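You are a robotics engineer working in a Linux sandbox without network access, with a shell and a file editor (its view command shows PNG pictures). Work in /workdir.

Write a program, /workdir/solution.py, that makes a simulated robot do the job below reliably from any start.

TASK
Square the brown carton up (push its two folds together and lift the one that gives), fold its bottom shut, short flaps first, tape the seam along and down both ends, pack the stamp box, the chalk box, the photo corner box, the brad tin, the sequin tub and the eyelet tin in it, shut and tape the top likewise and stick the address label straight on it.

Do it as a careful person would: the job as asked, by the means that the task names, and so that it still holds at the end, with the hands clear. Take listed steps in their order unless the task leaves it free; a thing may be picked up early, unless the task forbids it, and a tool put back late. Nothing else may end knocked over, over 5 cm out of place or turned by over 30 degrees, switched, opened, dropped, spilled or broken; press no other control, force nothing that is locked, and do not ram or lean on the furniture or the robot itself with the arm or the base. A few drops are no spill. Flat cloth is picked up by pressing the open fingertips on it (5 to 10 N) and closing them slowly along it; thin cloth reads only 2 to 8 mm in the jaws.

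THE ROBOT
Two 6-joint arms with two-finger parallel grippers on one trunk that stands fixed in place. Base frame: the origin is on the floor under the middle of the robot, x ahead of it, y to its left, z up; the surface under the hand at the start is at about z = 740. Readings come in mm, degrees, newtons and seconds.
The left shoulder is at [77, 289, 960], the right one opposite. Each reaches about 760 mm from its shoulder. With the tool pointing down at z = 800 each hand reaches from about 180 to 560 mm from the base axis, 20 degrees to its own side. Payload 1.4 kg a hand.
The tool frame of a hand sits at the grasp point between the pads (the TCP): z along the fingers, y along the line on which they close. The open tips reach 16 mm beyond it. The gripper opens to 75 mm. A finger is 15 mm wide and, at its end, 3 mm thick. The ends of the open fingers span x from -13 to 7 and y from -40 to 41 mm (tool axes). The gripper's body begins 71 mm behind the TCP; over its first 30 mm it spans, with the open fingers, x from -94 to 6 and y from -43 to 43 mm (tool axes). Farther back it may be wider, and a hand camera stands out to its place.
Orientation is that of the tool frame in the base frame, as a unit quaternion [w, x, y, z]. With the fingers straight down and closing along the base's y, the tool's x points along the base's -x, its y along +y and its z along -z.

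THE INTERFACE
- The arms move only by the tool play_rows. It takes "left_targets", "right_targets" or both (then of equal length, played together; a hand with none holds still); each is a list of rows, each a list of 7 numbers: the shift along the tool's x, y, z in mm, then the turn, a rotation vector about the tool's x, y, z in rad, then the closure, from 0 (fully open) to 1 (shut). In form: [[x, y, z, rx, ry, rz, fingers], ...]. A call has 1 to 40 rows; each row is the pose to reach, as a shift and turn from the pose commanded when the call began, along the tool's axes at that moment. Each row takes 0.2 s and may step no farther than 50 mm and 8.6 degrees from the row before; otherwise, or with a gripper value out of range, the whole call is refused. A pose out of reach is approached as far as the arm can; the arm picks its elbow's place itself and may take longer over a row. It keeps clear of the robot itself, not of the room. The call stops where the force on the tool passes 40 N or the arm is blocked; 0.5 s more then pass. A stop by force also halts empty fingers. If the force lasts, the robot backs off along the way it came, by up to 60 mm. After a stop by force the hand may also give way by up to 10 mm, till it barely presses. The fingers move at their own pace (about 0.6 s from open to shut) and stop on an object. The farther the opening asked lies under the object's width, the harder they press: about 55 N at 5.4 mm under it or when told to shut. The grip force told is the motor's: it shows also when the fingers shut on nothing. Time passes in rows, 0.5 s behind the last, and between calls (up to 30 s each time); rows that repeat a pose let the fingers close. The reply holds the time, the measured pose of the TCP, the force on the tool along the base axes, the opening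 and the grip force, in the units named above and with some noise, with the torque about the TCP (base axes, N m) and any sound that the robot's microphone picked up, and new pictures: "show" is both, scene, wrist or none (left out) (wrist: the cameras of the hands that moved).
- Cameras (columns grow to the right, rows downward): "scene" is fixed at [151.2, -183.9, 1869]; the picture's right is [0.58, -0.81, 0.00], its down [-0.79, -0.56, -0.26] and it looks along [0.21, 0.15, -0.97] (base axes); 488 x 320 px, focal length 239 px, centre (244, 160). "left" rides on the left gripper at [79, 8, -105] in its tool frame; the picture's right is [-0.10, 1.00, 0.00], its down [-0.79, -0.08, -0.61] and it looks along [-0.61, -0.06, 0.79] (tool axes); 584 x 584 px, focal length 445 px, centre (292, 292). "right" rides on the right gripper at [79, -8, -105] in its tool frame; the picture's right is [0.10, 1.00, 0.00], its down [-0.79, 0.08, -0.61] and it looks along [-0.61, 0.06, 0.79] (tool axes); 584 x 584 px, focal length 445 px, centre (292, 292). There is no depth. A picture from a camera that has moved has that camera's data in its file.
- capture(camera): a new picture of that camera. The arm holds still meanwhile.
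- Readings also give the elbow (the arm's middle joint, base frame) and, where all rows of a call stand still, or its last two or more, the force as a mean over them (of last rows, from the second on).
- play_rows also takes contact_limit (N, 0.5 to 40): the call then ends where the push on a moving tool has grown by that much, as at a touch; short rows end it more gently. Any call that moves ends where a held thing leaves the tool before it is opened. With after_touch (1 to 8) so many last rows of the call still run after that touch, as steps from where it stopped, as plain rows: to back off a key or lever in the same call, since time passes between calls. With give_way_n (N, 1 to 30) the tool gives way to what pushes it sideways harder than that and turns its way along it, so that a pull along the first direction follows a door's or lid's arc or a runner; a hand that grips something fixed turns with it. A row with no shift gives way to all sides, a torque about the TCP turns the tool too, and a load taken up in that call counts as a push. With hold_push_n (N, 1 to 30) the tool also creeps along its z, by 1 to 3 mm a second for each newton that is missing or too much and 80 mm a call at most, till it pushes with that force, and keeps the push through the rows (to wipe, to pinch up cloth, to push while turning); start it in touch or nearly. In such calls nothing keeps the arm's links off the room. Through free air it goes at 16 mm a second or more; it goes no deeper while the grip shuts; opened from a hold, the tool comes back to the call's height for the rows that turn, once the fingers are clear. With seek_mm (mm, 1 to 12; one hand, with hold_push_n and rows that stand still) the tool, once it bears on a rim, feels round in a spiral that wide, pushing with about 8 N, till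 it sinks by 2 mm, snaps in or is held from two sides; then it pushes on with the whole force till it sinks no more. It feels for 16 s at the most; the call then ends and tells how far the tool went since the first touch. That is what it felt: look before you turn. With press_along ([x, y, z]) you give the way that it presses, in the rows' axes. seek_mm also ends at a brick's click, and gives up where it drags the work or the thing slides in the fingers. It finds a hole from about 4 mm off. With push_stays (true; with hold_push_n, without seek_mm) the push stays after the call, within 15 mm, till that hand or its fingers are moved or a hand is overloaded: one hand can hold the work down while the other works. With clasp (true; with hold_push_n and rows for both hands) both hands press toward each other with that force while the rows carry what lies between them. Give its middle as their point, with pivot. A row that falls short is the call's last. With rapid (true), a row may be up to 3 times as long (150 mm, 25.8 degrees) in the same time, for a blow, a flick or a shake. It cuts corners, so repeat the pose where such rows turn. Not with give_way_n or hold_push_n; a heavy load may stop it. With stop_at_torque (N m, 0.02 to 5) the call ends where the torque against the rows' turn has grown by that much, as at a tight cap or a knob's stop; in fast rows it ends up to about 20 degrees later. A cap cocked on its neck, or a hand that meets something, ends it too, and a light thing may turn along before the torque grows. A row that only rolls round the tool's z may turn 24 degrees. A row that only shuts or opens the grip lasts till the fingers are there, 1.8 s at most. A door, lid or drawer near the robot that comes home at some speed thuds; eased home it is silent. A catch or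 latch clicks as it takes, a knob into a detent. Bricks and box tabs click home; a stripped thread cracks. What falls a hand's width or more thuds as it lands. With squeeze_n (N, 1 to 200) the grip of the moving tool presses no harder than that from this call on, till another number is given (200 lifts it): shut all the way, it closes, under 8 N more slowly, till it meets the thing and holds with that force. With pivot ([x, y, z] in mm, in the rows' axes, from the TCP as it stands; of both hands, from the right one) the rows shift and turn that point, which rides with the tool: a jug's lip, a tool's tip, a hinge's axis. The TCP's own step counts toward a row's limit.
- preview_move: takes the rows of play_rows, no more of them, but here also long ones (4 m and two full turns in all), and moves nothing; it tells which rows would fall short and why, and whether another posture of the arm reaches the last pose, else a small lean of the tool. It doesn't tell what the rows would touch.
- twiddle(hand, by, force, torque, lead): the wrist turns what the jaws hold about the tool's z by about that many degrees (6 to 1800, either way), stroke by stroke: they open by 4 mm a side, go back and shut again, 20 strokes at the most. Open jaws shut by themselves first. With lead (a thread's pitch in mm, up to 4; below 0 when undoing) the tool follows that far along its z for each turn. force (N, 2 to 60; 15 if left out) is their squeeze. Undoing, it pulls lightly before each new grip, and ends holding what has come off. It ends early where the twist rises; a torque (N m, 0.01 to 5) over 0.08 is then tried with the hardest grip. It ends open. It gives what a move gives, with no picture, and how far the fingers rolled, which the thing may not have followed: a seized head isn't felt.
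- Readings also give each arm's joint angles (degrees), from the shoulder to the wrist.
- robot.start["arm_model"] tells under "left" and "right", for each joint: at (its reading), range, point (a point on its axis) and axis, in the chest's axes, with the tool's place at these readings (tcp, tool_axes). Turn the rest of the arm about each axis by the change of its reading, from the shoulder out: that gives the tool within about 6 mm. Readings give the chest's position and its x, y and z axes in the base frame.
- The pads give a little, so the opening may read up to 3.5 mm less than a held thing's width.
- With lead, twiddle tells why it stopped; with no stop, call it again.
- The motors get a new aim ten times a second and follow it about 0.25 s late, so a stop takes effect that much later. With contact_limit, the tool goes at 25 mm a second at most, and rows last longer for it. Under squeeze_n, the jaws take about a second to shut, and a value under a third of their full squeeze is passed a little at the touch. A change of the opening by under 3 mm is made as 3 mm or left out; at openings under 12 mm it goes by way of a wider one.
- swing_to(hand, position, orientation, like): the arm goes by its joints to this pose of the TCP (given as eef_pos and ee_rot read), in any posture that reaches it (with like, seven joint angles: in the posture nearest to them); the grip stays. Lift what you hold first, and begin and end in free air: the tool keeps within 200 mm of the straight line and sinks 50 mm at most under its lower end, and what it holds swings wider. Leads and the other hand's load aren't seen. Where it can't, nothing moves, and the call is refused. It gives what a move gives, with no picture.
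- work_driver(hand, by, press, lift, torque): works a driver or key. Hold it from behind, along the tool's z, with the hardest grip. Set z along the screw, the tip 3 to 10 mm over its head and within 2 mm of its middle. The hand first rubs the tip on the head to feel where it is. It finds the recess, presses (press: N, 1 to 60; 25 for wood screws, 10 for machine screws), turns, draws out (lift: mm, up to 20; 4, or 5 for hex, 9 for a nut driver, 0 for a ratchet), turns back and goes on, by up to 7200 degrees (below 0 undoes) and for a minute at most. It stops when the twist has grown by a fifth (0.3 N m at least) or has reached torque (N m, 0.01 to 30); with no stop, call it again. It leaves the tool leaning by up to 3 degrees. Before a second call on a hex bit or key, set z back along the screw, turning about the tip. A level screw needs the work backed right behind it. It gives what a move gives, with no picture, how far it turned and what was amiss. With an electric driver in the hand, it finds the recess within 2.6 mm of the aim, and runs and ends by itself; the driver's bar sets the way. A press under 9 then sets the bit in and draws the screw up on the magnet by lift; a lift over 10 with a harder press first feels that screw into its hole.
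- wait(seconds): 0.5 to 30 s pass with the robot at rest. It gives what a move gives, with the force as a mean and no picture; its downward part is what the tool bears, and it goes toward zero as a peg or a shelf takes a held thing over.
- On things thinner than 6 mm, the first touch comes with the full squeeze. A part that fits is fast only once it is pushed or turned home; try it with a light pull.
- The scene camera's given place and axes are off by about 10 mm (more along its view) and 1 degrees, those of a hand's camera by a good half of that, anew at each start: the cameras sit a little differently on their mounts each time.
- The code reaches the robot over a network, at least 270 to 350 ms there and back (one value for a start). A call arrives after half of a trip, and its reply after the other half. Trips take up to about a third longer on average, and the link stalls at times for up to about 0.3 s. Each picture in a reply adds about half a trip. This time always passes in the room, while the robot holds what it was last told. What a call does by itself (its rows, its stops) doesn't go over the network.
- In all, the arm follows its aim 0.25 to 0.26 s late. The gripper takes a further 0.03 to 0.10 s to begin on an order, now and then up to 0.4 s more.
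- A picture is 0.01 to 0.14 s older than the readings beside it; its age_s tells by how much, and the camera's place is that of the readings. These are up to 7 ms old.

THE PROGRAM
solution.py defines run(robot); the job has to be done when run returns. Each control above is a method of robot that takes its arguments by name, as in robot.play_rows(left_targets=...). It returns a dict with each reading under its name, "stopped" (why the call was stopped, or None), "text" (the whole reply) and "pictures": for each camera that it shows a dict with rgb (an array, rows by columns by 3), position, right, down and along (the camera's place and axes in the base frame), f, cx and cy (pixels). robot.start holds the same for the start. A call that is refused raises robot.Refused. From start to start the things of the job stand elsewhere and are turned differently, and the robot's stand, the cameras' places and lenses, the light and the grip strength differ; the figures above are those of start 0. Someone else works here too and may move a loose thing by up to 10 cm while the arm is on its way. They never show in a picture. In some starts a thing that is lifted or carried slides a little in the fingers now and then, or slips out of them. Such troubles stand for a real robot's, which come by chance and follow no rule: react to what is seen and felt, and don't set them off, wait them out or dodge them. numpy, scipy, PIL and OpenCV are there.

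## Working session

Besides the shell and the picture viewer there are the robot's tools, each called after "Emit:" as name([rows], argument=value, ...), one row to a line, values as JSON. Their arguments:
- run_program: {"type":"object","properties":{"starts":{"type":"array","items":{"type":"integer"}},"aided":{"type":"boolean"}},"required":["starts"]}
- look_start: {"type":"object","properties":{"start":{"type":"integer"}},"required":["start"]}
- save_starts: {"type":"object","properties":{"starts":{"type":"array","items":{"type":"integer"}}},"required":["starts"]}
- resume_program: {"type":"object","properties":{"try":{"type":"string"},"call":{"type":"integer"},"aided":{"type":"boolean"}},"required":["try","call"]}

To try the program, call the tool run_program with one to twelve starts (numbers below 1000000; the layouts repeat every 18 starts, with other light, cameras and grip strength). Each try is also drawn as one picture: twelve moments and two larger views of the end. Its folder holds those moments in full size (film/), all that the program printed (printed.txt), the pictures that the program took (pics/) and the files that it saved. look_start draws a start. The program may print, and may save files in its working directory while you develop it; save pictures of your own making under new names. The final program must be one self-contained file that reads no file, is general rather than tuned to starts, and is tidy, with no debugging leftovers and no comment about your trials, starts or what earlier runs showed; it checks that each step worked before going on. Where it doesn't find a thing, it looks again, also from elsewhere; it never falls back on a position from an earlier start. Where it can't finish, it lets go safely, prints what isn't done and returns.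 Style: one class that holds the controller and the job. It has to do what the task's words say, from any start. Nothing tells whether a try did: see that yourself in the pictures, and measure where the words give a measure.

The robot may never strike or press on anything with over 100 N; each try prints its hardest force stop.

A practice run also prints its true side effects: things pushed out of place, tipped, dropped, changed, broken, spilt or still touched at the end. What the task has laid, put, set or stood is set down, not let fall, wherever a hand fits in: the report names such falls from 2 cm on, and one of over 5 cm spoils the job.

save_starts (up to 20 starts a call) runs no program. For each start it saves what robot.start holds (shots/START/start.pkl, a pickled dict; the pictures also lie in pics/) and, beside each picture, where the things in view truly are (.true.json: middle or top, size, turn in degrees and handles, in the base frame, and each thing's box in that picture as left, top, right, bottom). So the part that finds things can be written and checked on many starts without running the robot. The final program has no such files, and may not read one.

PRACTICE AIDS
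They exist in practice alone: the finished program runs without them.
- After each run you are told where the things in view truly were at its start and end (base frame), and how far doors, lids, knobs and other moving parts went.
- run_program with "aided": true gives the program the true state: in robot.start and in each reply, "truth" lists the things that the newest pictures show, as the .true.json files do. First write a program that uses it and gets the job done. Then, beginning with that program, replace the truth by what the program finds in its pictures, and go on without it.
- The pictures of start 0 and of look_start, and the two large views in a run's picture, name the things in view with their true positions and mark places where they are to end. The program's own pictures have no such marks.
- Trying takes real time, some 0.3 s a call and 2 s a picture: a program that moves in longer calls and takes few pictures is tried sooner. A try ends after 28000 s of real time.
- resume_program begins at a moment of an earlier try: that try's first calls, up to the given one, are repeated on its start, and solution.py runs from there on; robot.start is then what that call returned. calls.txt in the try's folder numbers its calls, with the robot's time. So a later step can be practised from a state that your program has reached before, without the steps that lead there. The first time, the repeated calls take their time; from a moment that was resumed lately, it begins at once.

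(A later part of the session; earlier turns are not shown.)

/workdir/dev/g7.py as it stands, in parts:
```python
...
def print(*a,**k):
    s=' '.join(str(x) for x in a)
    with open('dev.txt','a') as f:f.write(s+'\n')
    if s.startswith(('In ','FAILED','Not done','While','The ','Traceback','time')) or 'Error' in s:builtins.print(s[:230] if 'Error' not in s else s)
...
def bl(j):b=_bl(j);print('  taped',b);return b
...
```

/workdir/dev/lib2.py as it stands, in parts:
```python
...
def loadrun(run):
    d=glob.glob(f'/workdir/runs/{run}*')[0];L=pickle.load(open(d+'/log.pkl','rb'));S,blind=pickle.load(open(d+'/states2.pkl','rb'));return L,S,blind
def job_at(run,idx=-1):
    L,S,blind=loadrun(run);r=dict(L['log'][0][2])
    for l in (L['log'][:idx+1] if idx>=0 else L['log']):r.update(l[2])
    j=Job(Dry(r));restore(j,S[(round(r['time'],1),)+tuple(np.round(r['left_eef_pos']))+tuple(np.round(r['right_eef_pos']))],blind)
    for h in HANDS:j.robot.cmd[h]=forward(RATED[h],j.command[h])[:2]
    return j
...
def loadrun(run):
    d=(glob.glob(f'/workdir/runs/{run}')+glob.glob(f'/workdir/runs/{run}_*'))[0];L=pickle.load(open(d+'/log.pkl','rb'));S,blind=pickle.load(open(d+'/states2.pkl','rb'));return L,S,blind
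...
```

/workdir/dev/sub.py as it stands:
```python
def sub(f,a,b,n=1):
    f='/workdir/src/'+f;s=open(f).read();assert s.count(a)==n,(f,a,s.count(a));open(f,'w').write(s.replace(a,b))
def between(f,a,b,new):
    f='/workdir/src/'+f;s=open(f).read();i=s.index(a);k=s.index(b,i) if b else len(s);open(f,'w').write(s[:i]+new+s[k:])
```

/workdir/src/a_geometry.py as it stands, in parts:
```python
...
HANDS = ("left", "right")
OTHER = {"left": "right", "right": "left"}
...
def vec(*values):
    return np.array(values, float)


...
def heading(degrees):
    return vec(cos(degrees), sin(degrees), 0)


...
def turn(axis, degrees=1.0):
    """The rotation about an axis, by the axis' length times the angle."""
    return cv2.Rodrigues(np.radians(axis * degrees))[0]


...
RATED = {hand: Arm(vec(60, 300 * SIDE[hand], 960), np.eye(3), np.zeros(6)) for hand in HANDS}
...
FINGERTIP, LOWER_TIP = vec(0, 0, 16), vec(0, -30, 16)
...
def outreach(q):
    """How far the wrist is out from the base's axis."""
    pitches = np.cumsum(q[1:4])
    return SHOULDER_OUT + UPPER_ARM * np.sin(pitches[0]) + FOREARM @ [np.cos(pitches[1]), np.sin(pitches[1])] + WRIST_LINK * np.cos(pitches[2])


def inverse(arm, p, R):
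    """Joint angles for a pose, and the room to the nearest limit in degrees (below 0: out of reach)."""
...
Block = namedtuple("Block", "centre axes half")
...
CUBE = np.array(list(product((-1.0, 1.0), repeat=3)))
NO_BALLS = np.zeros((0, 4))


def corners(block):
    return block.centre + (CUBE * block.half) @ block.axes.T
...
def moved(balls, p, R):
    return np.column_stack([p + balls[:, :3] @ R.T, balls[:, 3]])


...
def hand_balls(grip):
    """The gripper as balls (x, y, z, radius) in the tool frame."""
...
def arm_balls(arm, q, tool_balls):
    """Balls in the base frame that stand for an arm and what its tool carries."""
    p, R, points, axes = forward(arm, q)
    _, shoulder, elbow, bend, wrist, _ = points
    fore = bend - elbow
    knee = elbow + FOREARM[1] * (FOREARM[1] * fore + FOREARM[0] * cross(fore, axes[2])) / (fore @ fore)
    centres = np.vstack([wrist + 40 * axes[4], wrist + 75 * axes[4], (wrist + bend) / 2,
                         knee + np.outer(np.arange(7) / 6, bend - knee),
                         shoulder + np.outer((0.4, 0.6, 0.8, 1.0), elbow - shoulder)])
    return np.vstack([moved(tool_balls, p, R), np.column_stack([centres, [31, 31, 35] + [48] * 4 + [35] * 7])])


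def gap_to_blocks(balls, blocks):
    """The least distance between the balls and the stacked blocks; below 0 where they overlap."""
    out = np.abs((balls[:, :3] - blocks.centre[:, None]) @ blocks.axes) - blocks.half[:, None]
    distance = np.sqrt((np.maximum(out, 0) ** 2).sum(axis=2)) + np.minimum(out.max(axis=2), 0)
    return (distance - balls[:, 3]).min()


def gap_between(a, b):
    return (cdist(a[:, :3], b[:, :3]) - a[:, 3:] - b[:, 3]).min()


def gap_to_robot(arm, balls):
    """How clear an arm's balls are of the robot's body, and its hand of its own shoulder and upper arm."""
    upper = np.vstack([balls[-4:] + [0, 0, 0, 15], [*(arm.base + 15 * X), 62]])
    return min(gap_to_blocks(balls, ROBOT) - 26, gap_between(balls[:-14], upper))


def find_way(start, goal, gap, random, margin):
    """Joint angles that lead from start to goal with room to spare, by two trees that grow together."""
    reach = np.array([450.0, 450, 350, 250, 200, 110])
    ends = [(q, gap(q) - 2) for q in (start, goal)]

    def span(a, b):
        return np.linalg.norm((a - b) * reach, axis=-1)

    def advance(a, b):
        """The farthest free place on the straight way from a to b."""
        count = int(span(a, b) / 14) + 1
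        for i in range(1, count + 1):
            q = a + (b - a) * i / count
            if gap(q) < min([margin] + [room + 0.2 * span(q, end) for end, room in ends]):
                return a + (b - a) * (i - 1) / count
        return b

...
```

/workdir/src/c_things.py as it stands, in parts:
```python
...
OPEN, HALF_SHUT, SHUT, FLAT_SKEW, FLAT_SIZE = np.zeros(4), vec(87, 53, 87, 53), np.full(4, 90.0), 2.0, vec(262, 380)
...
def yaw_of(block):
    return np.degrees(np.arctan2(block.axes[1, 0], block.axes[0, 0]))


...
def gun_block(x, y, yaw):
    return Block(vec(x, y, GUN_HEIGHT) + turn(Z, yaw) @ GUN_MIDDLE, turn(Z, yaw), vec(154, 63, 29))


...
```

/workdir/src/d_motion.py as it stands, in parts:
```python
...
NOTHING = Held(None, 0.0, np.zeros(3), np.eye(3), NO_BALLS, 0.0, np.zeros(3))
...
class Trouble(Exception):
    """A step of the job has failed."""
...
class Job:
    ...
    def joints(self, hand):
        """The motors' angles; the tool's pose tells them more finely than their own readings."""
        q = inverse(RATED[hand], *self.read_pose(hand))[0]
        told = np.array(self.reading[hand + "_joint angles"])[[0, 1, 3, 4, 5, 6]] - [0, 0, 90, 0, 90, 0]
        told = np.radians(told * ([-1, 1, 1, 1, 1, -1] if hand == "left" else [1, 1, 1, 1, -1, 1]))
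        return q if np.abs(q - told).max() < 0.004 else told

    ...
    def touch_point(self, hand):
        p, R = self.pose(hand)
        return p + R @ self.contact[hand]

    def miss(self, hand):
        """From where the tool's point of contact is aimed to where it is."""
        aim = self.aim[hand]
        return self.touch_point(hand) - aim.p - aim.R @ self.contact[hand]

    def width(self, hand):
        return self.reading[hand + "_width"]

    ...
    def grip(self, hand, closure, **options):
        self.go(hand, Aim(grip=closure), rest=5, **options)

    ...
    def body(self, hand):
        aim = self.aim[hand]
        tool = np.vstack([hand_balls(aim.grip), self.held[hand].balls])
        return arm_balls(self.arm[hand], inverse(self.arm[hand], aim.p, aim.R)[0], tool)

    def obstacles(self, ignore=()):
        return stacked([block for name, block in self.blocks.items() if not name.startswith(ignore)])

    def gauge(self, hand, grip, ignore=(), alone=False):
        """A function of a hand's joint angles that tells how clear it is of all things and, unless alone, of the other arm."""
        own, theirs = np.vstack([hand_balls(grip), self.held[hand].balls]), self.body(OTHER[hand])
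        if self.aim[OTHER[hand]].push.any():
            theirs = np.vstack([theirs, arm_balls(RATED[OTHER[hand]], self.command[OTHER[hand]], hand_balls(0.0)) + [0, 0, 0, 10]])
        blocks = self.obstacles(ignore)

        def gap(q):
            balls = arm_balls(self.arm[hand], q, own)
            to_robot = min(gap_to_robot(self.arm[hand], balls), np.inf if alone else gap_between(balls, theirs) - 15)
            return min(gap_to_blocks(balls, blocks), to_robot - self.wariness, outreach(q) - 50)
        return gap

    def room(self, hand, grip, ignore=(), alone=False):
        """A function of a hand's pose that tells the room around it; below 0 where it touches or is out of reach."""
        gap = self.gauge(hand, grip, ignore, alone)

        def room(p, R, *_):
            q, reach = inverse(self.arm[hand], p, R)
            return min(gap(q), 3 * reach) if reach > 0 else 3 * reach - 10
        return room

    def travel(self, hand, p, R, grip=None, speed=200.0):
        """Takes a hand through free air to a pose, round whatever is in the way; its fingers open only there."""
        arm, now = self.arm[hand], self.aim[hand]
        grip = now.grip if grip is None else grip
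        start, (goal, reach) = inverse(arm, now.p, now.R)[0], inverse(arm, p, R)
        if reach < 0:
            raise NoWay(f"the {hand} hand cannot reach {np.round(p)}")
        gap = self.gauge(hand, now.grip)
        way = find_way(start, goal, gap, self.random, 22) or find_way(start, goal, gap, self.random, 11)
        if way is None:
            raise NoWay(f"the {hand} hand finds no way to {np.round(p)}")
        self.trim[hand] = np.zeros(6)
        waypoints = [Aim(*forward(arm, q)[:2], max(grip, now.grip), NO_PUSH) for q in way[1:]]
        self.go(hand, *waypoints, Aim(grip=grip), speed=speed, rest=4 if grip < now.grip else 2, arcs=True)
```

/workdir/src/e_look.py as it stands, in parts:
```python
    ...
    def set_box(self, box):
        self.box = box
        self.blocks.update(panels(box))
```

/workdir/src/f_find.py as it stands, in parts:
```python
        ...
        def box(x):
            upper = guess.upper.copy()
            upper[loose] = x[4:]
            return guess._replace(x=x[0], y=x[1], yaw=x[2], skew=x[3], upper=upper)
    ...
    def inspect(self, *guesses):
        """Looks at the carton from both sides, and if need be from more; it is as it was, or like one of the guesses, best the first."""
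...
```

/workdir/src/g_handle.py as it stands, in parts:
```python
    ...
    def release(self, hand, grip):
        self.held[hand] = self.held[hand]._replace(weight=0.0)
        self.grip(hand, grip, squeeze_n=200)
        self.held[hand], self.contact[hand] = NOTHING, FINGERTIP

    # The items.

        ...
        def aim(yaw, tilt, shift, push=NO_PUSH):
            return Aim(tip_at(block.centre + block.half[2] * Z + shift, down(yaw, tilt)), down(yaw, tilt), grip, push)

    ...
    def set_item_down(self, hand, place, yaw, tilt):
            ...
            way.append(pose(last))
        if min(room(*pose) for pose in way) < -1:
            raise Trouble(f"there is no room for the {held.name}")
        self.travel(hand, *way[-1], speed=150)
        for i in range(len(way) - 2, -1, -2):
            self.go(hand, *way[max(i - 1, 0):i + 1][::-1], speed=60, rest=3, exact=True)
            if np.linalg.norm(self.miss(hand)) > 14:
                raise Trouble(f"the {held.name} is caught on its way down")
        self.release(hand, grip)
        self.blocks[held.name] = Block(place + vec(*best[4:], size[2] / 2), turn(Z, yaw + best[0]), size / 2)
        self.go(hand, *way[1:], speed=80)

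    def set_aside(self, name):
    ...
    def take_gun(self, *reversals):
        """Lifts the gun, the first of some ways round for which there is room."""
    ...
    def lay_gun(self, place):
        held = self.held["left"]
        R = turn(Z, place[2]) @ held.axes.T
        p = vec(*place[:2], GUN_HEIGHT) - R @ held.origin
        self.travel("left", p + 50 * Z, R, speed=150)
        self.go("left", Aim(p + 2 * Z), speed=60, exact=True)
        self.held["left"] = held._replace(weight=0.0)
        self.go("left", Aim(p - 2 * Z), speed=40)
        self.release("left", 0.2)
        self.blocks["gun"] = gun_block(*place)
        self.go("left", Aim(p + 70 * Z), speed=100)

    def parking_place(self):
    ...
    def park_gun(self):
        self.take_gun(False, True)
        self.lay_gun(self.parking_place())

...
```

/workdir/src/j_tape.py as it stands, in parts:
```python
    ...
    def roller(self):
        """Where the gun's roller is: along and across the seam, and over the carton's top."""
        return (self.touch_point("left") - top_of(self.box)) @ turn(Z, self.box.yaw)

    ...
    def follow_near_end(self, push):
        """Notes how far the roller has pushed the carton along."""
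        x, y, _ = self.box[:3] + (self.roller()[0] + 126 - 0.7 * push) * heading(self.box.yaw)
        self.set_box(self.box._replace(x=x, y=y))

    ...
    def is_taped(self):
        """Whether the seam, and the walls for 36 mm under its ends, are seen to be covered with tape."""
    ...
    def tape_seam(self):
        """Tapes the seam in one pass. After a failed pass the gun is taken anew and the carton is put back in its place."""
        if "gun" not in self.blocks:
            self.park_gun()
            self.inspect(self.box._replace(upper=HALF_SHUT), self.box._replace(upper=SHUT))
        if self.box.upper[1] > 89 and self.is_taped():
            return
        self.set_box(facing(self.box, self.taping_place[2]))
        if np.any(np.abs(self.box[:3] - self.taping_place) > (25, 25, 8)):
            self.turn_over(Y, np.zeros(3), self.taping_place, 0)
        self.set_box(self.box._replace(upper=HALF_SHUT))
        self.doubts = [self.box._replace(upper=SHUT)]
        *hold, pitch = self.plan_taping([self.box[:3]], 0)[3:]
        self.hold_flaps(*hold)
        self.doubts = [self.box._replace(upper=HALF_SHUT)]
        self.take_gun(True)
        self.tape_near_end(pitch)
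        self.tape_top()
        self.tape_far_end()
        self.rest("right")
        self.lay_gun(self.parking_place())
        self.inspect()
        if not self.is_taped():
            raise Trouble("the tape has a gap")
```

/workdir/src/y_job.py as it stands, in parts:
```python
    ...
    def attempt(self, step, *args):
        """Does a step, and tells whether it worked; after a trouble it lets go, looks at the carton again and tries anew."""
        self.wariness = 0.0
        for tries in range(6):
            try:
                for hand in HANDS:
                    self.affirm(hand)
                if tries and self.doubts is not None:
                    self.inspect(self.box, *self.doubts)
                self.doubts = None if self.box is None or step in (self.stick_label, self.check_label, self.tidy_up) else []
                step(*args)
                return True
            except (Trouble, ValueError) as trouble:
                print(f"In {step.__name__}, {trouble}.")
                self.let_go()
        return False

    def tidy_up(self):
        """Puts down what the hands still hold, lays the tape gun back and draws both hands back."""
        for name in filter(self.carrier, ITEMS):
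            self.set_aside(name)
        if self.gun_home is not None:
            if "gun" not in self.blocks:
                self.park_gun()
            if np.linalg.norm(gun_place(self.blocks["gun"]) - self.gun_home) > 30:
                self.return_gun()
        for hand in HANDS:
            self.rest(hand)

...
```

```bash
cd /workdir/dev; export OMP_NUM_THREADS=1; cat > c10.py <<'E'
exec(open('lib2.py').read())
for run,n,h in(('130_start41',198,'right'),('130_start44',341,'left')):
    L=loadrun(run)[0]['log']
    for k in range(n-8,n+9):
        j=job_at(run,k);l=L[k]
        if l[0]=='play_rows' and h+'_targets' not in l[1]:continue
        print(k,l[0],l[1].get('hand',''),np.degrees(j.command[h]-j.joints(h)),np.degrees(j.lag[h]))
E
python3 c10.py; sed -n 60,113p ../src/f_find.py
```

```text
190 capture  [ 0.4 -0.5 -1.3 -1.3  0.8 -0.8] [ 0.4 -0.8 -1.1 -1.4  1.2 -1. ]
191 capture  [ 0.4 -0.5 -1.3 -1.3  0.8 -0.8] [ 0.4 -0.8 -1.1 -1.4  1.2 -1. ]
193 play_rows  [-0.1  1.1 -1.9 -1.1 -1.1  1.2] [-0.4  1.6 -1.1 -1.4 -1.2  1. ]
194 play_rows  [-0.2  1.1  1.1 -1.9 -0.6  0.8] [-0.4  1.7  1.1 -1.4 -0.9  1. ]
195 play_rows  [-0.2  1.1  0.9 -1.7 -0.6  0.8] [-0.4  1.7  1.1 -1.4 -0.9  1. ]
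196 play_rows  [0.2 3.3 0.2 1.9 2.8 1.6] [ 0.4  2.  -1.1  1.4 -1.2 -0.2]
197 play_rows  [-0.2 -2.1  0.8 -1.8  1.4 -0.2] [-0.4 -1.8  1.1 -1.4  1.2 -0.4]
198 play_rows  [-0.3 -2.1  0.7 -1.7  1.6 -0.1] [-0.3 -1.7  0.7 -1.4  1.2 -0.1]
199 play_rows  [-0.3 -2.   3.8 -3.6  0.9 -0. ] [-0.3 -1.7  0.7 -1.4  1.2 -0.1]
202 play_rows  [-0.2 -2.   4.4 -4.   0.6 -0.1] [-0.4 -1.7  1.1 -1.4  1.  -0. ]
203 play_rows  [-0.2 -5.8  5.7 -4.5  0.1  0.1] [ 0.4 -1.7 -1.1  1.4 -1.2  1. ]
204 swing_to left [-0.2 -5.9  5.9 -4.7  0.   0.1] [ 0.4 -1.7 -1.1  1.4 -1.2  1. ]
205 swing_to right [ 0.  -1.7  1.6 -2.6 -0.1  0.2] [ 0.4 -1.7 -1.1  1.4 -1.2  1. ]
333 play_rows  [-1.4 -3.7  0.5  1.5 -2.2 -5.4] [-0.4 -2.2  1.1 -1.4  1.2  1. ]
334 play_rows  [-1.5 -3.6  0.6  3.5 -2.5 -5.6] [-0.4 -2.1  1.1  1.4  1.2  1. ]
335 play_rows  [-1.8 -3.8  0.8  3.3 -2.5 -5.3] [-0.4 -2.   1.1  1.4  1.2  1. ]
336 play_rows  [ 0.3  0.5 -3.   0.7 -1.2 -1.9] [ 0.4  2.1 -1.1  1.4 -1.2  1. ]
338 play_rows  [ 0.3 -3.2  0.   0.4  4.3  1.1] [ 0.4 -1.8  1.1  1.4  1.2  1. ]
339 play_rows  [ 0.4  1.   0.3 -1.4  2.7  1. ] [ 0.4  1.8  1.1 -1.4  1.2  1. ]
340 play_rows  [ 0.4  2.   0.9  0.1 -0.7  1. ] [ 0.4  1.8  1.1 -1.4  1.2  1. ]
341 play_rows  [ 0.6  2.1  1.  -0.1 -0.8  1.1] [ 0.4  1.8  1.  -0.1 -0.8  1. ]
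342 play_rows  [ 0.4  1.7 -2.7  3.  -0.8  0.9] [ 0.4  1.7 -1.1  1.4 -0.8  0.9]
343 play_rows  [ 0.   1.  -5.3  6.3 -0.6 -0. ] [-0.4 -1.7 -1.1  1.4 -0.8 -0.7]
345 swing_to left [-0.1  0.9 -1.5  2.2 -0.5 -0. ] [-0.4 -1.7 -1.1  1.4 -0.8 -0.7]
346 swing_to right [-0.1  0.9 -1.   0.7 -0.5 -0. ] [-0.4 -1.7 -1.1  1.4 -0.8 -0.7]
348 capture  [-0.1  0.8 -0.8  0.5 -0.5  0. ] [-0.4 -1.7 -1.1  1.4 -0.8 -0.7]
        last = self.blocks[name].centre if name in self.blocks else self.drop
        if last is not None:
            places = [last] + sorted(places, key=lambda place: np.linalg.norm(place - last))
        for place in places:
            hand, views = min(HANDS, key=lambda hand: (self.busy(hand), -SIDE[hand] * place[1])), []
            bearing = np.degrees(np.arctan2(*(place - self.arm[hand].base)[1::-1]))
            for swing in (-25, 25):
                with suppress(NoWay):
                    views.append(self.look(hand, place, 330, bearing + swing, 60))
            if views and self.find(name, views):
                return True
        return False

    def search(self, name):
        if not self.look_for(name):
            raise Trouble(f"the {name} is not found")

    def find_things(self):
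        views = self.survey()
        self.calibrate(views)
        for name in [name for name in ("leaflet", "feeder", "gun", *ITEMS) if not self.find(name, views)]:
            self.search(name)
        self.gun_home = gun_place(self.blocks["gun"])

    def fit_box(self, views, guess, widely):
        """The carton that fits the views best, starting from a guess, and how well it does."""
        loose = (guess.upper != 0) & (guess.upper < 30)
        start, spread = [*guess[:3], guess.skew, *guess.upper[loose]], [12, 12, 4, 5] + [8] * loose.sum()

        def box(x):
            upper = guess.upper.copy()
            upper[loose] = x[4:]
            return guess._replace(x=x[0], y=x[1], yaw=x[2], skew=x[3], upper=upper)
        starts = [start]
        if widely:
            middle = self.spot(views, ["card"], middle_of(guess)[2], 250, ("box",))
            starts, spread = [[*middle, guess.yaw + a, *start[3:]] for a in (0, -45, 45)], 3 * np.array(spread)
        best, quality = self.fit(views, lambda x: carton_parts(box(x)), starts, spread, ["card", "tape"], ("box", *ITEMS))
        return box(best), quality

    def inspect(self, *guesses):
        """Looks at the carton from both sides, and if need be from more; it is as it was, or like one of the guesses, best the first."""
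        guesses, views = guesses or (self.box,), []
        hands = [hand for hand in HANDS if not self.busy(hand)]
        for azimuth, elevation in ((50, 55), (15, 50), (85, 50)):
            for hand in hands:
                self.face(hand, middle_of(guesses[0]), 430, -SIDE[hand] * azimuth, elevation)
            views += [self.snap(hand) for hand in hands]
            for widely in (False, True) if len(views) > 1 else ():
                fits = [self.fit_box(views, guess, widely) for guess in guesses]
                box, quality = max(fits, key=lambda found: found[1] + 0.012 * (found is fits[0]))
                if quality > 0.9:
                    return self.set_box(box)
        raise Trouble("the carton is not as it should be")
```

```bash
cd /workdir/dev; export OMP_NUM_THREADS=1; python3 - <<'E'
from sub import *
sub('a_geometry.py','''    centres = np.vstack([wrist + 40 * axes[4], wrist + 75 * axes[4], (wrist + bend) / 2,
                         knee + np.outer(np.arange(7) / 6, bend - knee),
                         shoulder + np.outer((0.4, 0.6, 0.8, 1.0), elbow - shoulder)])
    return np.vstack([moved(tool_balls, p, R), np.column_stack([centres, [31, 31, 35] + [48] * 4 + [35] * 7])])''',
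'''    centres = np.vstack([wrist + 40 * axes[4], wrist + 75 * axes[4], (wrist + bend) / 2,
                         elbow + ELBOW_HOUSING @ [bend - knee, axes[2], knee - elbow],
                         knee + np.outer(np.arange(1, 7) / 6, bend - knee),
                         shoulder + np.outer((0.4, 0.6, 0.8, 1.0), elbow - shoulder)])
    return np.vstack([moved(tool_balls, p, R), np.column_stack([centres, ARM_RADII])])''')
sub('a_geometry.py','''NO_BALLS = np.zeros((0, 4))
''','''NO_BALLS = np.zeros((0, 4))
ELBOW_HOUSING = np.array([(along, aside, 0.83) for along in (0, 0.14) for aside in (-28, 28)])
ARM_RADII = [31, 31, 35] + [43] * 4 + [48] * 2 + [35] * 8
''')
sub('a_geometry.py',"gap_between(balls[:-14], upper))","gap_between(balls[:-len(ARM_RADII)], upper))")
sub('a_geometry.py','''def find_way(start, goal, gap, random, margin):
    """Joint angles that lead from start to goal with room to spare, by two trees that grow together."""
    reach = np.array([450.0, 450, 350, 250, 200, 110])
    ends = [(q, gap(q) - 2) for q in (start, goal)]''','''def find_way(start, goal, gaps, random, margin):
    """Joint angles that lead from start to goal with room to spare in each of some gaps, by two trees that grow together."""
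    reach = np.array([450.0, 450, 350, 250, 200, 110])
    ends = [(q, gaps(q) - 2) for q in (start, goal)]''')
sub('a_geometry.py',"if gap(q) < min([margin] + [room + 0.2 * span(q, end) for end, room in ends]):","if np.any(gaps(q) < np.minimum(margin, np.minimum(*(room + 0.2 * span(q, end) for end, room in ends)))):")
between('d_motion.py','    def gauge(','    def travel(','''    def gauge(self, hand, grip, ignore=(), alone=False):
        """A function of a hand's joint angles that gives its gaps: to things, to the robot and, unless alone, to the other arm.

        The robot itself keeps the bare arms apart by their commands; a load hangs less surely than a hand.
        """
        other, bare, blocks = OTHER[hand], len(hand_balls(grip)), self.obstacles(ignore)
        own, load = np.vstack([hand_balls(grip), self.held[hand].balls]), slice(bare, -len(ARM_RADII))
        theirs, led = self.body(other), arm_balls(RATED[other], self.command[other], hand_balls(self.aim[other].grip))

        def gaps(q):
            balls = arm_balls(self.arm[hand], q, own)
            found = [gap_to_blocks(balls, blocks), outreach(q) - 50, gap_to_robot(self.arm[hand], balls) - self.wariness]
            if not alone:
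                found += [gap_between(balls, theirs) - 15, gap_between(np.delete(balls, load, 0), led) - 20 - self.wariness]
                found += [gap_between(balls[load], theirs) - 35] if self.held[hand].name == "gun" else []
            return np.array(found)
        return gaps

    def room(self, hand, grip, ignore=(), alone=False):
        """A function of a hand's pose that tells the room around it; below 0 where it touches or is out of reach."""
        gaps = self.gauge(hand, grip, ignore, alone)

        def room(p, R, *_):
            q, reach = inverse(self.arm[hand], p, R)
            return min(*gaps(q), 3 * reach) if reach > 0 else 3 * reach - 10
        return room

''')
sub('d_motion.py','''        gap = self.gauge(hand, now.grip)
        way = find_way(start, goal, gap, self.random, 22) or find_way(start, goal, gap, self.random, 11)''','''        gaps = self.gauge(hand, now.grip)
        way = find_way(start, goal, gaps, self.random, 22) or find_way(start, goal, gaps, self.random, 11)''')
sub('g_handle.py','''        self.held[hand] = self.held[hand]._replace(weight=0.0)
        self.grip(hand, grip, squeeze_n=200)
        self.held[hand], self.contact[hand] = NOTHING, FINGERTIP
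''','''        self.held[hand], self.contact[hand] = NOTHING, FINGERTIP
        self.grip(hand, grip, squeeze_n=200)
''')
sub('g_handle.py','''        self.release(hand, grip)
        self.blocks[held.name] = Block(place + vec(*best[4:], size[2] / 2), turn(Z, yaw + best[0]), size / 2)
''','''        self.blocks[held.name] = Block(place + vec(*best[4:], size[2] / 2), turn(Z, yaw + best[0]), size / 2)
        self.release(hand, grip)
''')
sub('g_handle.py','''        self.release("left", 0.2)
        self.blocks["gun"] = gun_block(*place)
''','''        self.blocks["gun"] = gun_block(*place)
        self.release("left", 0.2)
''')
sub('j_tape.py','''        x, y, _ = self.box[:3] + (self.roller()[0] + 126 - 0.7 * push) * heading(self.box.yaw)
''','''        pushed = self.roller()[0] + 126 - 0.7 * push
        if pushed > 28:
            raise Trouble("the roller has slipped off the near wall")
        x, y, _ = self.box[:3] + pushed * heading(self.box.yaw)
''')
sub('j_tape.py','''        if "gun" not in self.blocks:
            self.park_gun()
            self.inspect(self.box._replace(upper=HALF_SHUT), self.box._replace(upper=SHUT))
        if self.box.upper[1] > 89 and self.is_taped():
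            return
''','''        if "gun" not in self.blocks or self.box.upper[1] > 89:
            self.doubts = None
            self.set_box(self.box._replace(upper=HALF_SHUT))
            if "gun" not in self.blocks:
                self.park_gun()
            self.doubts = [self.box._replace(upper=SHUT)]
            self.inspect(self.box, *self.doubts)
            if self.box.upper[1] > 89 and self.is_taped():
                return
''')
sub('j_tape.py','''        self.doubts = [self.box._replace(upper=HALF_SHUT)]
        self.take_gun(True)''','''        self.doubts = None
        self.take_gun(True)''')
sub('y_job.py',"for tries in range(6):","for tries in range(8):")
E
grep -n "release(\|\.gauge(" ../src/*.py; grep -n "^In \|pack\|clear_away" ../runs/130_start53/dev.txt | head -30; grep -n "^In \|pack\|clear_away" ../runs/130_start4[34]/dev.txt | grep -A1 "fingers do"
```

```text
../src/d_motion.py:283:        gaps = self.gauge(hand, grip, ignore, alone)
../src/d_motion.py:297:        gaps = self.gauge(hand, now.grip)
../src/g_handle.py:38:    def release(self, hand, grip):
../src/g_handle.py:163:        self.release(hand, grip)
../src/g_handle.py:229:        self.release("left", 0.2)
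3:clear_away['stamp box'] 49-51
4:clear_away['chalk box'] 51-53
5:clear_away['photo corner box'] 53-67
6:clear_away['brad tin'] 67-69
7:clear_away['sequin tub'] 69-71
8:clear_away['eyelet tin'] 71-73
98:turn_for_packing 368-403
99:In pack, the stamp box is out of reach.
101:In pack, the stamp box is out of reach.
103:In pack, the fingers do not get round the stamp box.
105:pack['stamp box'] 403-520
106:In pack, the chalk box is not between the fingers.
108:pack['chalk box'] 520-564
109:pack['photo corner box'] 564-590
110:pack['brad tin'] 590-606
111:pack['sequin tub'] 606-622
112:In pack, the eyelet tin does not stay in its place.
114:pack['eyelet tin'] 622-659
116:check_packing 659-666
131:In tape_seam, a move was stopped (a pose was out of reach).
140:In tape_seam, the carton is not as it should be.
149:In tape_seam, the carton is not as it should be.
158:In tape_seam, a move was stopped (a pose was out of reach).
167:In tape_seam, the carton is not as it should be.
193:In tape_seam, a move was stopped (a pose was out of reach).
../runs/130_start43/dev.txt:5:In clear_away, the fingers do not get round the photo corner box.
../runs/130_start43/dev.txt:7:clear_away['photo corner box'] 77-107
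--
../runs/130_start43/dev.txt:143:In pack, the fingers do not get round the eyelet tin.
../runs/130_start43/dev.txt:145:pack['eyelet tin'] 557-591
--
../runs/130_start44/dev.txt:116:In pack, the fingers do not get round the eyelet tin.
../runs/130_start44/dev.txt:118:pack['eyelet tin'] 492-526
```

```bash
cd /workdir/dev; export OMP_NUM_THREADS=1; cat > c11.py <<'E'
exec(open('lib2.py').read())
run,name,a,b=sys.argv[1],sys.argv[2],int(sys.argv[3]),int(sys.argv[4])
L,S,blind=loadrun(run);_l=(L,S,blind);loadrun=lambda r:_l;last=None
for n in range(a,b):
    l=L['log'][n];t=[t for t in l[2].get('truth',[]) if t['name']==name];j=job_at(run,n);bl=j.blocks.get(name)
    s=None if bl is None else (*bl.centre[:2].round(),round(yaw_of(bl)))
    if t or s!=last:print(n,l[0][:4],l[1].get('camera',''),'truth',(np.array(t[0]['centre']).round(),round(t[0]['yaw']),t[0].get('tilt')) if t else '','belief',s and np.array(s))
    last=s
    if l[0]=='play_rows' and len(sys.argv)>5:
        for h in HANDS:
            if h+'_targets' in l[1]:print('      ',n,h[0],len(l[1][h+'_targets']),j.touch_point(h).round(),j.miss(h).round(),j.aim[h].push,round(j.width(h)))
E
python3 c11.py 130_start53 'stamp box' 403 500 | awk '!s[$4$5$6$7$8$9$10$11$12$13$14]++'; python3 c11.py 130_start53 'chalk box' 520 545 v
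```

```text
403 capt right truth (array([ 215., -266.,  755.]), 18, 0) belief [ 212. -265.   18.]
404 swin  truth (array([ 215., -266.,  755.]), 18, 0) belief [ 212. -265.   18.]
409 play  truth (array([ 260., -272.,  755.]), 38, 0) belief [ 212. -265.   18.]
410 play  truth (array([ 260., -272.,  755.]), 38, 0) belief [ 306. -231.   18.]
412 capt right truth (array([ 260., -272.,  755.]), 38, 0) belief [ 306. -231.   18.]
413 play  truth (array([ 260., -272.,  755.]), 38, 0) belief [ 259. -272.   39.]
414 capt right truth (array([ 260., -272.,  755.]), 38, 0) belief [ 259. -272.   39.]
417 play  truth (array([ 267., -274.,  755.]), 44, 0) belief [ 259. -272.   39.]
418 play  truth (array([ 267., -274.,  755.]), 44, 0) belief [ 336. -208.   39.]
420 capt right truth (array([ 267., -274.,  755.]), 44, 0) belief [ 336. -208.   39.]
421 play  truth (array([ 267., -274.,  755.]), 44, 0) belief [ 266. -274.   44.]
422 capt right truth (array([ 267., -274.,  755.]), 44, 0) belief [ 266. -274.   44.]
425 play  truth (array([ 271., -272.,  759.]), 44, 6) belief [ 266. -274.   44.]
426 play  truth (array([ 269., -274.,  755.]), 44, 0) belief [ 301. -213.   44.]
428 capt right truth (array([ 269., -274.,  755.]), 44, 0) belief [ 301. -213.   44.]
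429 play  truth (array([ 269., -274.,  755.]), 44, 0) belief [ 268. -274.   44.]
430 capt right truth (array([ 269., -274.,  755.]), 44, 0) belief [ 268. -274.   44.]
445 play  truth (array([ 273., -274.,  755.]), 45, 0) belief [ 268. -274.   44.]
446 play  truth (array([ 273., -274.,  755.]), 45, 0) belief [ 303. -213.   44.]
448 capt right truth (array([ 273., -274.,  755.]), 45, 0) belief [ 303. -213.   44.]
449 play  truth (array([ 273., -274.,  755.]), 45, 0) belief [ 271. -274.   44.]
450 capt right truth (array([ 273., -274.,  755.]), 45, 0) belief [ 271. -274.   44.]
453 play  truth (array([ 277., -274.,  755.]), 48, 0) belief [ 271. -274.   44.]
454 play  truth (array([ 277., -274.,  755.]), 48, 0) belief [ 306. -213.   44.]
456 capt right truth (array([ 277., -274.,  755.]), 48, 0) belief [ 306. -213.   44.]
457 play  truth (array([ 277., -274.,  755.]), 48, 0) belief [ 276. -275.   46.]
458 capt right truth (array([ 277., -274.,  755.]), 48, 0) belief [ 276. -275.   46.]
461 play  truth (array([ 281., -275.,  755.]), 50, 0) belief [ 276. -275.   46.]
462 play  truth (array([ 281., -275.,  755.]), 50, 0) belief [ 326. -188.   46.]
464 capt right truth (array([ 281., -275.,  755.]), 50, 0) belief [ 326. -188.   46.]
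465 play  truth (array([ 281., -275.,  755.]), 50, 0) belief [ 279. -275.   50.]
466 capt right truth (array([ 281., -275.,  755.]), 50, 0) belief [ 279. -275.   50.]
479 play  truth (array([ 281., -275.,  755.]), 50, 0) belief [ 280. -276.   51.]
480 capt right truth (array([ 281., -275.,  755.]), 50, 0) belief [ 280. -276.   51.]
496 play  truth (array([ 281., -275.,  755.]), 50, 0) belief [ 280. -275.   50.]
497 capt right truth (array([ 281., -275.,  755.]), 50, 0) belief [ 280. -275.   50.]
520 play  truth (array([ 278., -507.,  751.]), -77, 0) belief [ 274. -507.  102.]
       520 r 18 [409.  46. 977.] [ 3. -2.  2.] [0. 0. 0.] 54
521 swin  truth (array([ 278., -507.,  751.]), -77, 0) belief [ 274. -507.  102.]
522 swin  truth (array([ 278., -507.,  751.]), -77, 0) belief [ 274. -507.  102.]
523 play  truth (array([ 278., -507.,  751.]), -77, 0) belief [ 278. -508.  103.]
       523 r 32 [ 273. -491.  815.] [-0. -0.  0.] [0. 0. 0.] 74
524 capt right truth (array([ 278., -507.,  751.]), -77, 0) belief [ 278. -508.  103.]
525 play  truth (array([ 367., -506.,  751.]), -76, 0) belief [ 278. -508.  103.]
       525 r 6 [ 274. -497.  795.] [ 0. -0. -0.] [0. 0. 0.] 74
526 play  truth (array([ 367., -506.,  751.]), -76, 0) belief [ 278. -508.  103.]
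       526 r 6 [ 273. -495.  770.] [-0. -0. -0.] [0. 0. 0.] 74
527 play  truth (array([ 367., -506.,  751.]), -76, 0) belief [ 278. -508.  103.]
       527 r 6 [ 273. -494.  746.] [-2. -0. -0.] [0. 0. 0.] 74
528 play  truth (array([ 367., -506.,  751.]), -76, 0) belief [ 278. -508.  103.]
       528 r 6 [ 273. -494.  746.] [-2.  0. -1.] [0. 0. 0.] 0
529 play  truth (array([ 367., -506.,  751.]), -76, 0) belief [ 278. -508.  103.]
       529 l 2 [257. 340. 948.] [-0.  0.  0.] [0. 0. 0.] 75
       529 r 2 [ 273. -494.  746.] [-2.  0. -1.] [0. 0. 0.] 0
530 play  truth (array([ 367., -506.,  751.]), -76, 0) belief [ 278. -508.  103.]
       530 l 6 [257. 340. 948.] [-0.  0.  0.] [0. 0. 0.] 75
531 play  truth (array([ 367., -506.,  751.]), -76, 0) belief [ 278. -508.  103.]
       531 l 2 [257. 340. 948.] [-0.  0.  0.] [0. 0. 0.] 75
532 play  truth (array([ 367., -506.,  751.]), -76, 0) belief [ 278. -508.  103.]
       532 r 6 [ 274. -494.  796.] [ 1. -0.  1.] [0. 0. 0.] 0
533 swin  truth (array([ 367., -506.,  751.]), -76, 0) belief [ 278. -508.  103.]
534 swin  truth (array([ 367., -506.,  751.]), -76, 0) belief [ 278. -508.  103.]
535 play  truth (array([ 367., -506.,  751.]), -76, 0) belief [ 278. -508.  103.]
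       535 l 13 [ 290.  117. 1013.] [ 0. -1. -1.] [0. 0. 0.] 75
536 play  truth (array([ 367., -506.,  751.]), -76, 0) belief [ 278. -508.  103.]
       536 r 23 [ 283. -134. 1013.] [-1. -4. -1.] [0. 0. 0.] 74
537 capt left truth (array([ 367., -506.,  751.]), -76, 0) belief [ 278. -508.  103.]
538 capt right truth (array([ 367., -506.,  751.]), -76, 0) belief [ 278. -508.  103.]
539 play  truth (array([ 367., -506.,  751.]), -76, 0) belief [ 278. -508.  103.]
       539 l 13 [260. 339. 948.] [ 1. -1. -1.] [0. 0. 0.] 75
540 play  truth (array([ 367., -506.,  751.]), -76, 0) belief [ 367. -507.  104.]
       540 r 21 [ 277. -493.  816.] [ 3.  1. -0.] [0. 0. 0.] 74
541 capt right truth (array([ 367., -506.,  751.]), -76, 0) belief [ 367. -507.  104.]
542 play  truth (array([ 367., -506.,  751.]), -76, 0) belief [ 367. -507.  104.]
       542 r 8 [ 367. -506.  805.] [ 0. -0.  0.] [0. 0. 0.] 34
543 play  truth (array([ 367., -506.,  751.]), -76, 0) belief [ 367. -507.  104.]
       543 r 6 [ 364. -505.  763.] [-3.  2.  1.] [ 0.  0. -3.] 14
544 play  truth (array([ 315., -465.,  751.]), -77, 0) belief [ 367. -507.  104.]
       544 r 11 [ 312. -463.  763.] [-1. -1.  1.] [-0.8  0.6 -3. ] 14
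```

```bash
cd /workdir/dev; export OMP_NUM_THREADS=1; sed -n 14,25p ../src/c_things.py; cat > c12.py <<'E'
exec(open('lib2.py').read())
j=job_at('130_start53',403);print(j.mat,j.box[:3])
for n,b in j.blocks.items():
    if not n.startswith('box'):print(n,b.centre.round(),round(yaw_of(b)),b.half)
E
python3 c12.py;  python3 c11.py 130_start53 'stamp box' 493 520 v | awk '!s[$4$5$6$7$8$9$10$11$12$13$14]++'; python3 c11.py 130_start53 'eyelet tin' 622 640 v| awk '!s[$4$5$6$7$8$9$10$11$12$13$14]++';  python3 c11.py 130_start44 'eyelet tin' 492 502 v| awk '!s[$4$5$6$7$8$9$10$11$12$13$14]++'
```

```text
    R = turn(Z, yaw)
    return [part @ R.T + [x, y, z] for part in parts]


# Colours: the least and the most strength of the tint, and its direction with a tolerance.
COLOURS = {"mat": (26, 120, 200, 20), "wood": (12, 29, 300, 28), "card": (30.5, 50, 303, 13), "tape": (50, 190, 301, 11),
           "blue": (35, 190, 127, 20), "purple": (35, 190, 60, 18), "lime": (45, 190, 235, 13), "pink": (30, 90, 19, 13),
           "orange": (66, 190, 303, 9), "yellow": (62, 190, 283, 8), "red": (60, 190, 350, 14)}
MAT_TINT = vec(-56, -20.5)
MAT_TOP, MAT_HALF = 741.0, vec(159.5, 219.7)
EDGE_BEFORE_MAT, EDGE_BEYOND_MAT, WALL_BESIDE_MAT = 190.0, 560.0, 580.0

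[322.1  -9.3  -0.1] (np.float64(401.3092453088499), np.float64(8.90659964154583), np.float64(-58.72332785178986))
table [500.   0. 640.] 0 [ 900. 1500.  100.]
wall [ 500. -689. 1000.] 0 [900. 100. 900.]
leaflet [635. -10. 860.] 0 [ 30. 210. 146.]
feeder [ 465. -408.  778.] 0 [59.  60.  37.5]
feeder label [ 442. -407.  815.] 0 [61. 42.  4.]
stamp box [ 212. -265.  755.] 18 [39. 23. 15.]
chalk box [ 274. -507.  751.] 102 [36. 25. 11.]
brad tin [ 323. -374.  752.] 0 [26. 26. 12.]
sequin tub [ 411. -234.  759.] 0 [22. 22. 19.]
eyelet tin [515. 446. 755.] 0 [24. 24. 15.]
photo corner box [ 260. -330.  757.] 90 [31. 20. 17.]
gun [296. 534. 769.] 100 [154.  63.  29.]
493 capt left truth (array([ 281., -275.,  755.]), 50, 0) belief [ 280. -276.   51.]
495 play  truth (array([ 281., -275.,  755.]), 50, 0) belief [ 280. -276.   51.]
       495 l 14 [259. 342. 949.] [0. 2. 0.] [0. 0. 0.] 75
496 play  truth (array([ 281., -275.,  755.]), 50, 0) belief [ 280. -275.   50.]
       496 r 11 [ 265. -291.  823.] [0. 0. 0.] [0. 0. 0.] 70
497 capt right truth (array([ 281., -275.,  755.]), 50, 0) belief [ 280. -275.   50.]
       498 r 6 [ 269. -291.  799.] [-0. -0. -0.] [0. 0. 0.] 70
       499 r 5 [ 267. -291.  779.] [-0.  0. -0.] [0. 0. 0.] 70
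       500 r 6 [ 269. -291.  754.] [ 1. -0. -0.] [0. 0. 0.] 70
501 play  truth (array([ 281., -275.,  755.]), 50, 0) belief None
       501 r 6 [ 267. -291.  753.] [ 0. -0. -1.] [0. 0. 0.] 46
502 play  truth (array([ 283., -275.,  828.]), 51, 0) belief None
       502 r 5 [ 270. -291.  826.] [ 3. -0.  2.] [0. 0. 0.] 46
503 play  truth (array([ 348., -286.,  805.]), -29, 1) belief None
       503 r 17 [ 329. -277.  803.] [ 0.  0. -0.] [0. 0. 0.] 46
504 play  truth (array([ 337., -289.,  755.]), -30, 0) belief None
       504 r 9 [ 318. -279.  753.] [-5.  0. -0.] [0. 0. 0.] 46
505 play  truth (array([ 337., -289.,  755.]), -30, 0) belief [ 340. -290.  -30.]
       505 r 6 [ 321. -280.  752.] [-1.  0. -2.] [0. 0. 0.] 54
       506 r 5 [ 326. -279.  804.] [-1. -1.  1.] [0. 0. 0.] 54
507 play  truth (array([ 337., -289.,  755.]), -30, 0) belief [ 335. -288.  149.]
       507 r 9 [ 328. -282.  824.] [-0.  0.  0.] [0. 0. 0.] 70
508 capt right truth (array([ 337., -289.,  755.]), -30, 0) belief [ 335. -288.  149.]
       509 r 6 [ 320. -281.  799.] [ 0. -0.  0.] [0. 0. 0.] 70
       510 r 5 [ 321. -280.  779.] [ 0.  0. -0.] [0. 0. 0.] 70
       511 r 6 [ 322. -280.  755.] [ 1. -0.  1.] [0. 0. 0.] 70
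512 play  truth (array([ 337., -288.,  755.]), -31, 0) belief None
       512 r 6 [ 322. -280.  755.] [1. 0. 1.] [0. 0. 0.] 46
513 play  truth (array([ 337., -289.,  824.]), -31, 0) belief None
       513 r 5 [ 323. -280.  825.] [1. 0. 1.] [0. 0. 0.] 46
514 play  truth (array([401.,  60., 969.]), 122, 15) belief None
       514 r 37 [408.  46. 971.] [ 0. -0.  0.] [0. 0. 0.] 46
515 play  truth (array([400.,  62., 926.]), 122, 15) belief None
       515 r 8 [407.  47. 928.] [-0.  0.  0.] [0. 0. 0.] 46
516 play  truth (array([400.,  63., 871.]), 123, 15) belief None
       516 r 9 [406.  48. 873.] [-0.  0.  0.] [0. 0. 0.] 46
517 play  truth (array([397.,  83., 825.]), 125, 14) belief None
       517 r 8 [405.  68. 825.] [ 0. -0. -0.] [0. 0. 0.] 46
518 play  truth (array([405.,  87., 778.]), 120, 15) belief None
       518 r 9 [412.  72. 777.] [2. 1. 1.] [0. 0. 0.] 46
519 play  truth (array([406.,  88., 764.]), 119, 0) belief [403.  84. 125.]
       519 r 6 [411.  72. 777.] [1. 1. 1.] [0. 0. 0.] 54
622 play  truth  belief [515. 446.   0.]
       622 r 17 [425.  20. 975.] [ 2. -4. -0.] [0. 0. 0.] 52
       625 r 14 [ 257. -339.  951.] [-2.  1.  1.] [0. 0. 0.] 52
626 play  truth  belief [505. 466.   0.]
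       626 l 15 [520. 439. 821.] [ 1.  2. -4.] [0. 0. 0.] 72
627 capt left truth (array([517., 445., 755.]), -70, 0) belief [505. 466.   0.]
628 play  truth (array([517., 445., 755.]), -70, 0) belief [516. 441.   0.]
       628 l 4 [510. 458. 822.] [ 2.  1. -3.] [0. 0. 0.] 72
629 capt left truth (array([517., 445., 755.]), -70, 0) belief [516. 441.   0.]
630 play  truth (array([517., 445., 755.]), -70, 0) belief [507. 481.   0.]
       630 l 5 [520. 429. 829.] [ 1. -3.  4.] [0. 0. 0.] 72
631 capt left truth (array([517., 445., 755.]), -70, 0) belief [507. 481.   0.]
632 play  truth (array([517., 445., 755.]), -70, 0) belief [516. 440.   0.]
       632 l 5 [509. 472. 820.] [-1.  0. -5.] [0. 0. 0.] 72
633 capt left truth (array([517., 445., 755.]), -70, 0) belief [516. 440.   0.]
       634 l 2 [509. 473. 820.] [ 0. -0.  0.] [0. 0. 0.] 72
       634 r 2 [ 256. -339.  950.] [-3.  1.  1.] [0. 0. 0.] 52
       635 l 6 [509. 473. 820.] [-0.  0. -0.] [0. 0. 0.] 75
       636 l 2 [509. 473. 820.] [0. 0. 0.] [0. 0. 0.] 75
       637 r 6 [ 255. -339.  950.] [-0. -0. -0.] [0. 0. 0.] 72
       638 r 2 [ 255. -339.  950.] [-0. -0.  0.] [0. 0. 0.] 72
492 play  truth (array([691., 493., 755.]), 92, 0) belief [691. 493.   0.]
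       492 r 17 [421.  20. 975.] [ 3. -4. -0.] [0. 0. 0.] 52
       495 r 14 [ 258. -338.  950.] [-1.  2.  1.] [0. 0. 0.] 52
496 play  truth (array([691., 493., 755.]), 92, 0) belief [687. 494.   0.]
       496 l 16 [699. 492. 817.] [-0.  0.  0.] [0. 0. 0.] 72
497 capt left truth (array([691., 493., 755.]), 92, 0) belief [687. 494.   0.]
       498 l 5 [698. 492. 792.] [-0.  0.  0.] [0. 0. 0.] 72
       499 l 5 [697. 494. 779.] [-0.  0.  0.] [0. 0. 0.] 72
       500 l 6 [701. 495. 767.] [ 3.  2. 12.] [0. 0. 0.] 72
       501 l 2 [701. 495. 767.] [-0. -0.  0.] [0. 0. 0.] 72
       501 r 2 [ 256. -338.  949.] [-2.  2.  0.] [0. 0. 0.] 52
```

```bash
cd /workdir/dev; export OMP_NUM_THREADS=1; python3 c11.py 130_start44 'eyelet tin' 500 520 v| awk '!s[$4$5$6$7$8$9$10$11$12$13$14]++' | grep -v " r [0-9]"; python3 c11.py 130_start43 'eyelet tin' 560 585 v| awk '!s[$4$5$6$7$8$9$10$11$12$13$14]++'| grep -v " r [0-9]" | head -20;  python3 c11.py 130_start43 'photo corner box' 79 102 v| awk '!s[$4$5$6$7$8$9$10$11$12$13$14]++'| grep -v " l [0-9]"|head -20; cat pv.py; python3 pv.py 130_start53 627 629 631; sed -n '/    def find(/,/    def look_for/p' ../src/f_find.py
```

```text
500 play  truth (array([691., 493., 755.]), 92, 0) belief [687. 494.   0.]
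       500 l 6 [701. 495. 767.] [ 3.  2. 12.] [0. 0. 0.] 72
       501 l 2 [701. 495. 767.] [-0. -0.  0.] [0. 0. 0.] 72
       502 l 6 [701. 494. 765.] [-0. -1. -1.] [0. 0. 0.] 75
       503 l 7 [683. 494. 814.] [ 2. -1.  1.] [0. 0. 0.] 75
       508 l 21 [ 270.  148. 1024.] [-0.  1.  1.] [0. 0. 0.] 75
510 capt left truth (array([691., 493., 755.]), 92, 0) belief [687. 494.   0.]
513 play  truth (array([691., 493., 755.]), 92, 0) belief [687. 491.   0.]
       513 l 24 [696. 496. 819.] [ 0. -0. -0.] [0. 0. 0.] 72
514 capt left truth (array([691., 493., 755.]), 92, 0) belief [687. 491.   0.]
       515 l 5 [699. 487. 800.] [-0.  0. -0.] [0. 0. 0.] 72
       516 l 5 [699. 489. 781.] [ 0. -0. -0.] [0. 0. 0.] 72
       517 l 6 [699. 490. 757.] [ 1. -0.  2.] [0. 0. 0.] 72
518 play  truth (array([691., 493., 755.]), 91, 0) belief None
       518 l 6 [699. 491. 756.] [0. 1. 1.] [0. 0. 0.] 47
519 play  truth (array([692., 493., 830.]), 92, 0) belief None
       519 l 6 [700. 492. 834.] [2. 1. 9.] [0. 0. 0.] 47
560 play  truth (array([712., 353., 755.]), 77, 0) belief [710. 352.   0.]
561 play  truth (array([712., 353., 755.]), 77, 0) belief [704. 353.   0.]
       561 l 16 [718. 352. 816.] [0. 0. 0.] [0. 0. 0.] 72
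562 capt left truth (array([712., 353., 755.]), 77, 0) belief [704. 353.   0.]
       563 l 5 [714. 352. 808.] [ 0.  0. -0.] [0. 0. 0.] 72
       564 l 7 [711. 351. 775.] [-0. -0.  0.] [0. 0. 0.] 72
       565 l 5 [707. 353. 742.] [ -7.   0. -13.] [0. 0. 0.] 72
       566 l 2 [707. 353. 741.] [ 0. -0.  0.] [0. 0. 0.] 72
       567 l 6 [710. 354. 745.] [3. 1. 4.] [0. 0. 0.] 75
       568 l 6 [692. 353. 790.] [ 2. -1.  3.] [0. 0. 0.] 75
       573 l 17 [ 277.  137. 1018.] [1. 1. 2.] [0. 0. 0.] 75
578 play  truth (array([712., 353., 755.]), 77, 0) belief [703. 350.   0.]
       578 l 21 [709. 353. 817.] [-0. -0.  0.] [0. 0. 0.] 72
579 capt left truth (array([712., 353., 755.]), 77, 0) belief [703. 350.   0.]
       580 l 5 [715. 345. 801.] [-0. -0.  0.] [0. 0. 0.] 72
       581 l 5 [714. 347. 784.] [-0. -0.  0.] [0. 0. 0.] 72
       582 l 6 [714. 347. 754.] [ 1. -1. -1.] [0. 0. 0.] 72
583 play  truth (array([712., 351., 755.]), 76, 0) belief None
       583 l 6 [713. 348. 749.] [-0.  0. -6.] [0. 0. 0.] 47
584 play  truth (array([713., 352., 834.]), 76, 1) belief None
79 swin  truth (array([ 683., -207.,  757.]), 166, 0) belief [ 678. -207.  -13.]
80 play  truth (array([ 683., -207.,  757.]), 166, 0) belief [ 675. -207.  -12.]
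       80 r 21 [ 686. -209.  827.] [ 0. -0. -0.] [0. 0. 0.] 64
81 capt right truth (array([ 683., -207.,  757.]), 166, 0) belief [ 675. -207.  -12.]
       82 r 6 [ 680. -210.  790.] [0. 0. 0.] [0. 0. 0.] 64
       83 r 4 [ 683. -209.  784.] [0. 0. 0.] [0. 0. 0.] 64
       84 r 6 [ 688. -207.  769.] [ 4.  2. 10.] [0. 0. 0.] 64
       88 r 6 [ 686. -206.  765.] [-1.  0. -3.] [0. 0. 0.] 75
       89 r 7 [ 689. -208.  820.] [ 1. -1.  2.] [0. 0. 0.] 75
       93 r 14 [370. -68. 978.] [-2.  2.  3.] [0. 0. 0.] 75
97 play  truth (array([ 683., -207.,  757.]), 166, 0) belief [ 676. -205.  -12.]
       97 r 14 [ 680. -212.  822.] [ 0. -0. -0.] [0. 0. 0.] 64
98 capt right truth (array([ 683., -207.,  757.]), 166, 0) belief [ 676. -205.  -12.]
       99 r 5 [ 680. -206.  794.] [ 0. -0.  0.] [0. 0. 0.] 64
       100 r 4 [ 686. -204.  785.] [-0.  0.  0.] [0. 0. 0.] 64
       101 r 6 [ 687. -207.  764.] [ 2. -0.  5.] [0. 0. 0.] 64
exec(open('lib2.py').read())
# usage: pv.py run n1 n2 ... : hand views at calls
run=sys.argv[1];L,S,blind=loadrun(run);want=[int(a) for a in sys.argv[2:]]
print([n for n,*_ in L['views']])
show([rich(v).rgb for n,v,st,T in L['views'] if n in want],min(3,len(want)) if len(want)!=4 else 2,.75 if len(want)<5 else .6)
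[5, 7, 9, 11, 13, 15, 17, 19, 21, 23, 25, 27, 29, 31, 33, 35, 39, 58, 83, 84, 95, 96, 104, 105, 116, 117, 125, 126, 137, 138, 152, 153, 166, 167, 179, 180, 198, 199, 210, 211, 223, 224, 242, 243, 257, 258, 267, 269, 271, 325, 326, 328, 330, 343, 344, 355, 356, 367, 368, 380, 381, 391, 392, 402, 403, 412, 414, 420, 422, 428, 430, 440, 441, 448, 450, 456, 458, 464, 466, 476, 477, 480, 493, 494, 497, 508, 524, 537, 538, 541, 547, 549, 551, 568, 574, 576, 578, 594, 610, 627, 629, 631, 633, 643, 644, 647, 663, 666, 685, 686, 700, 701, 713, 714, 732, 733, 747, 748, 757, 759, 761, 775, 777, 779, 787, 789, 791, 799, 801, 809, 810, 817, 819, 821, 823, 838, 840, 842, 850, 852, 860, 861, 868, 870, 872, 910, 912]
    def find(self, name, views):
        finders = {"leaflet": self.find_leaflet, "gun": self.find_gun, "feeder": self.find_label}
        return finders[name](views) if name in finders else self.find_item(name, views)

    def look_for(self, name):
```

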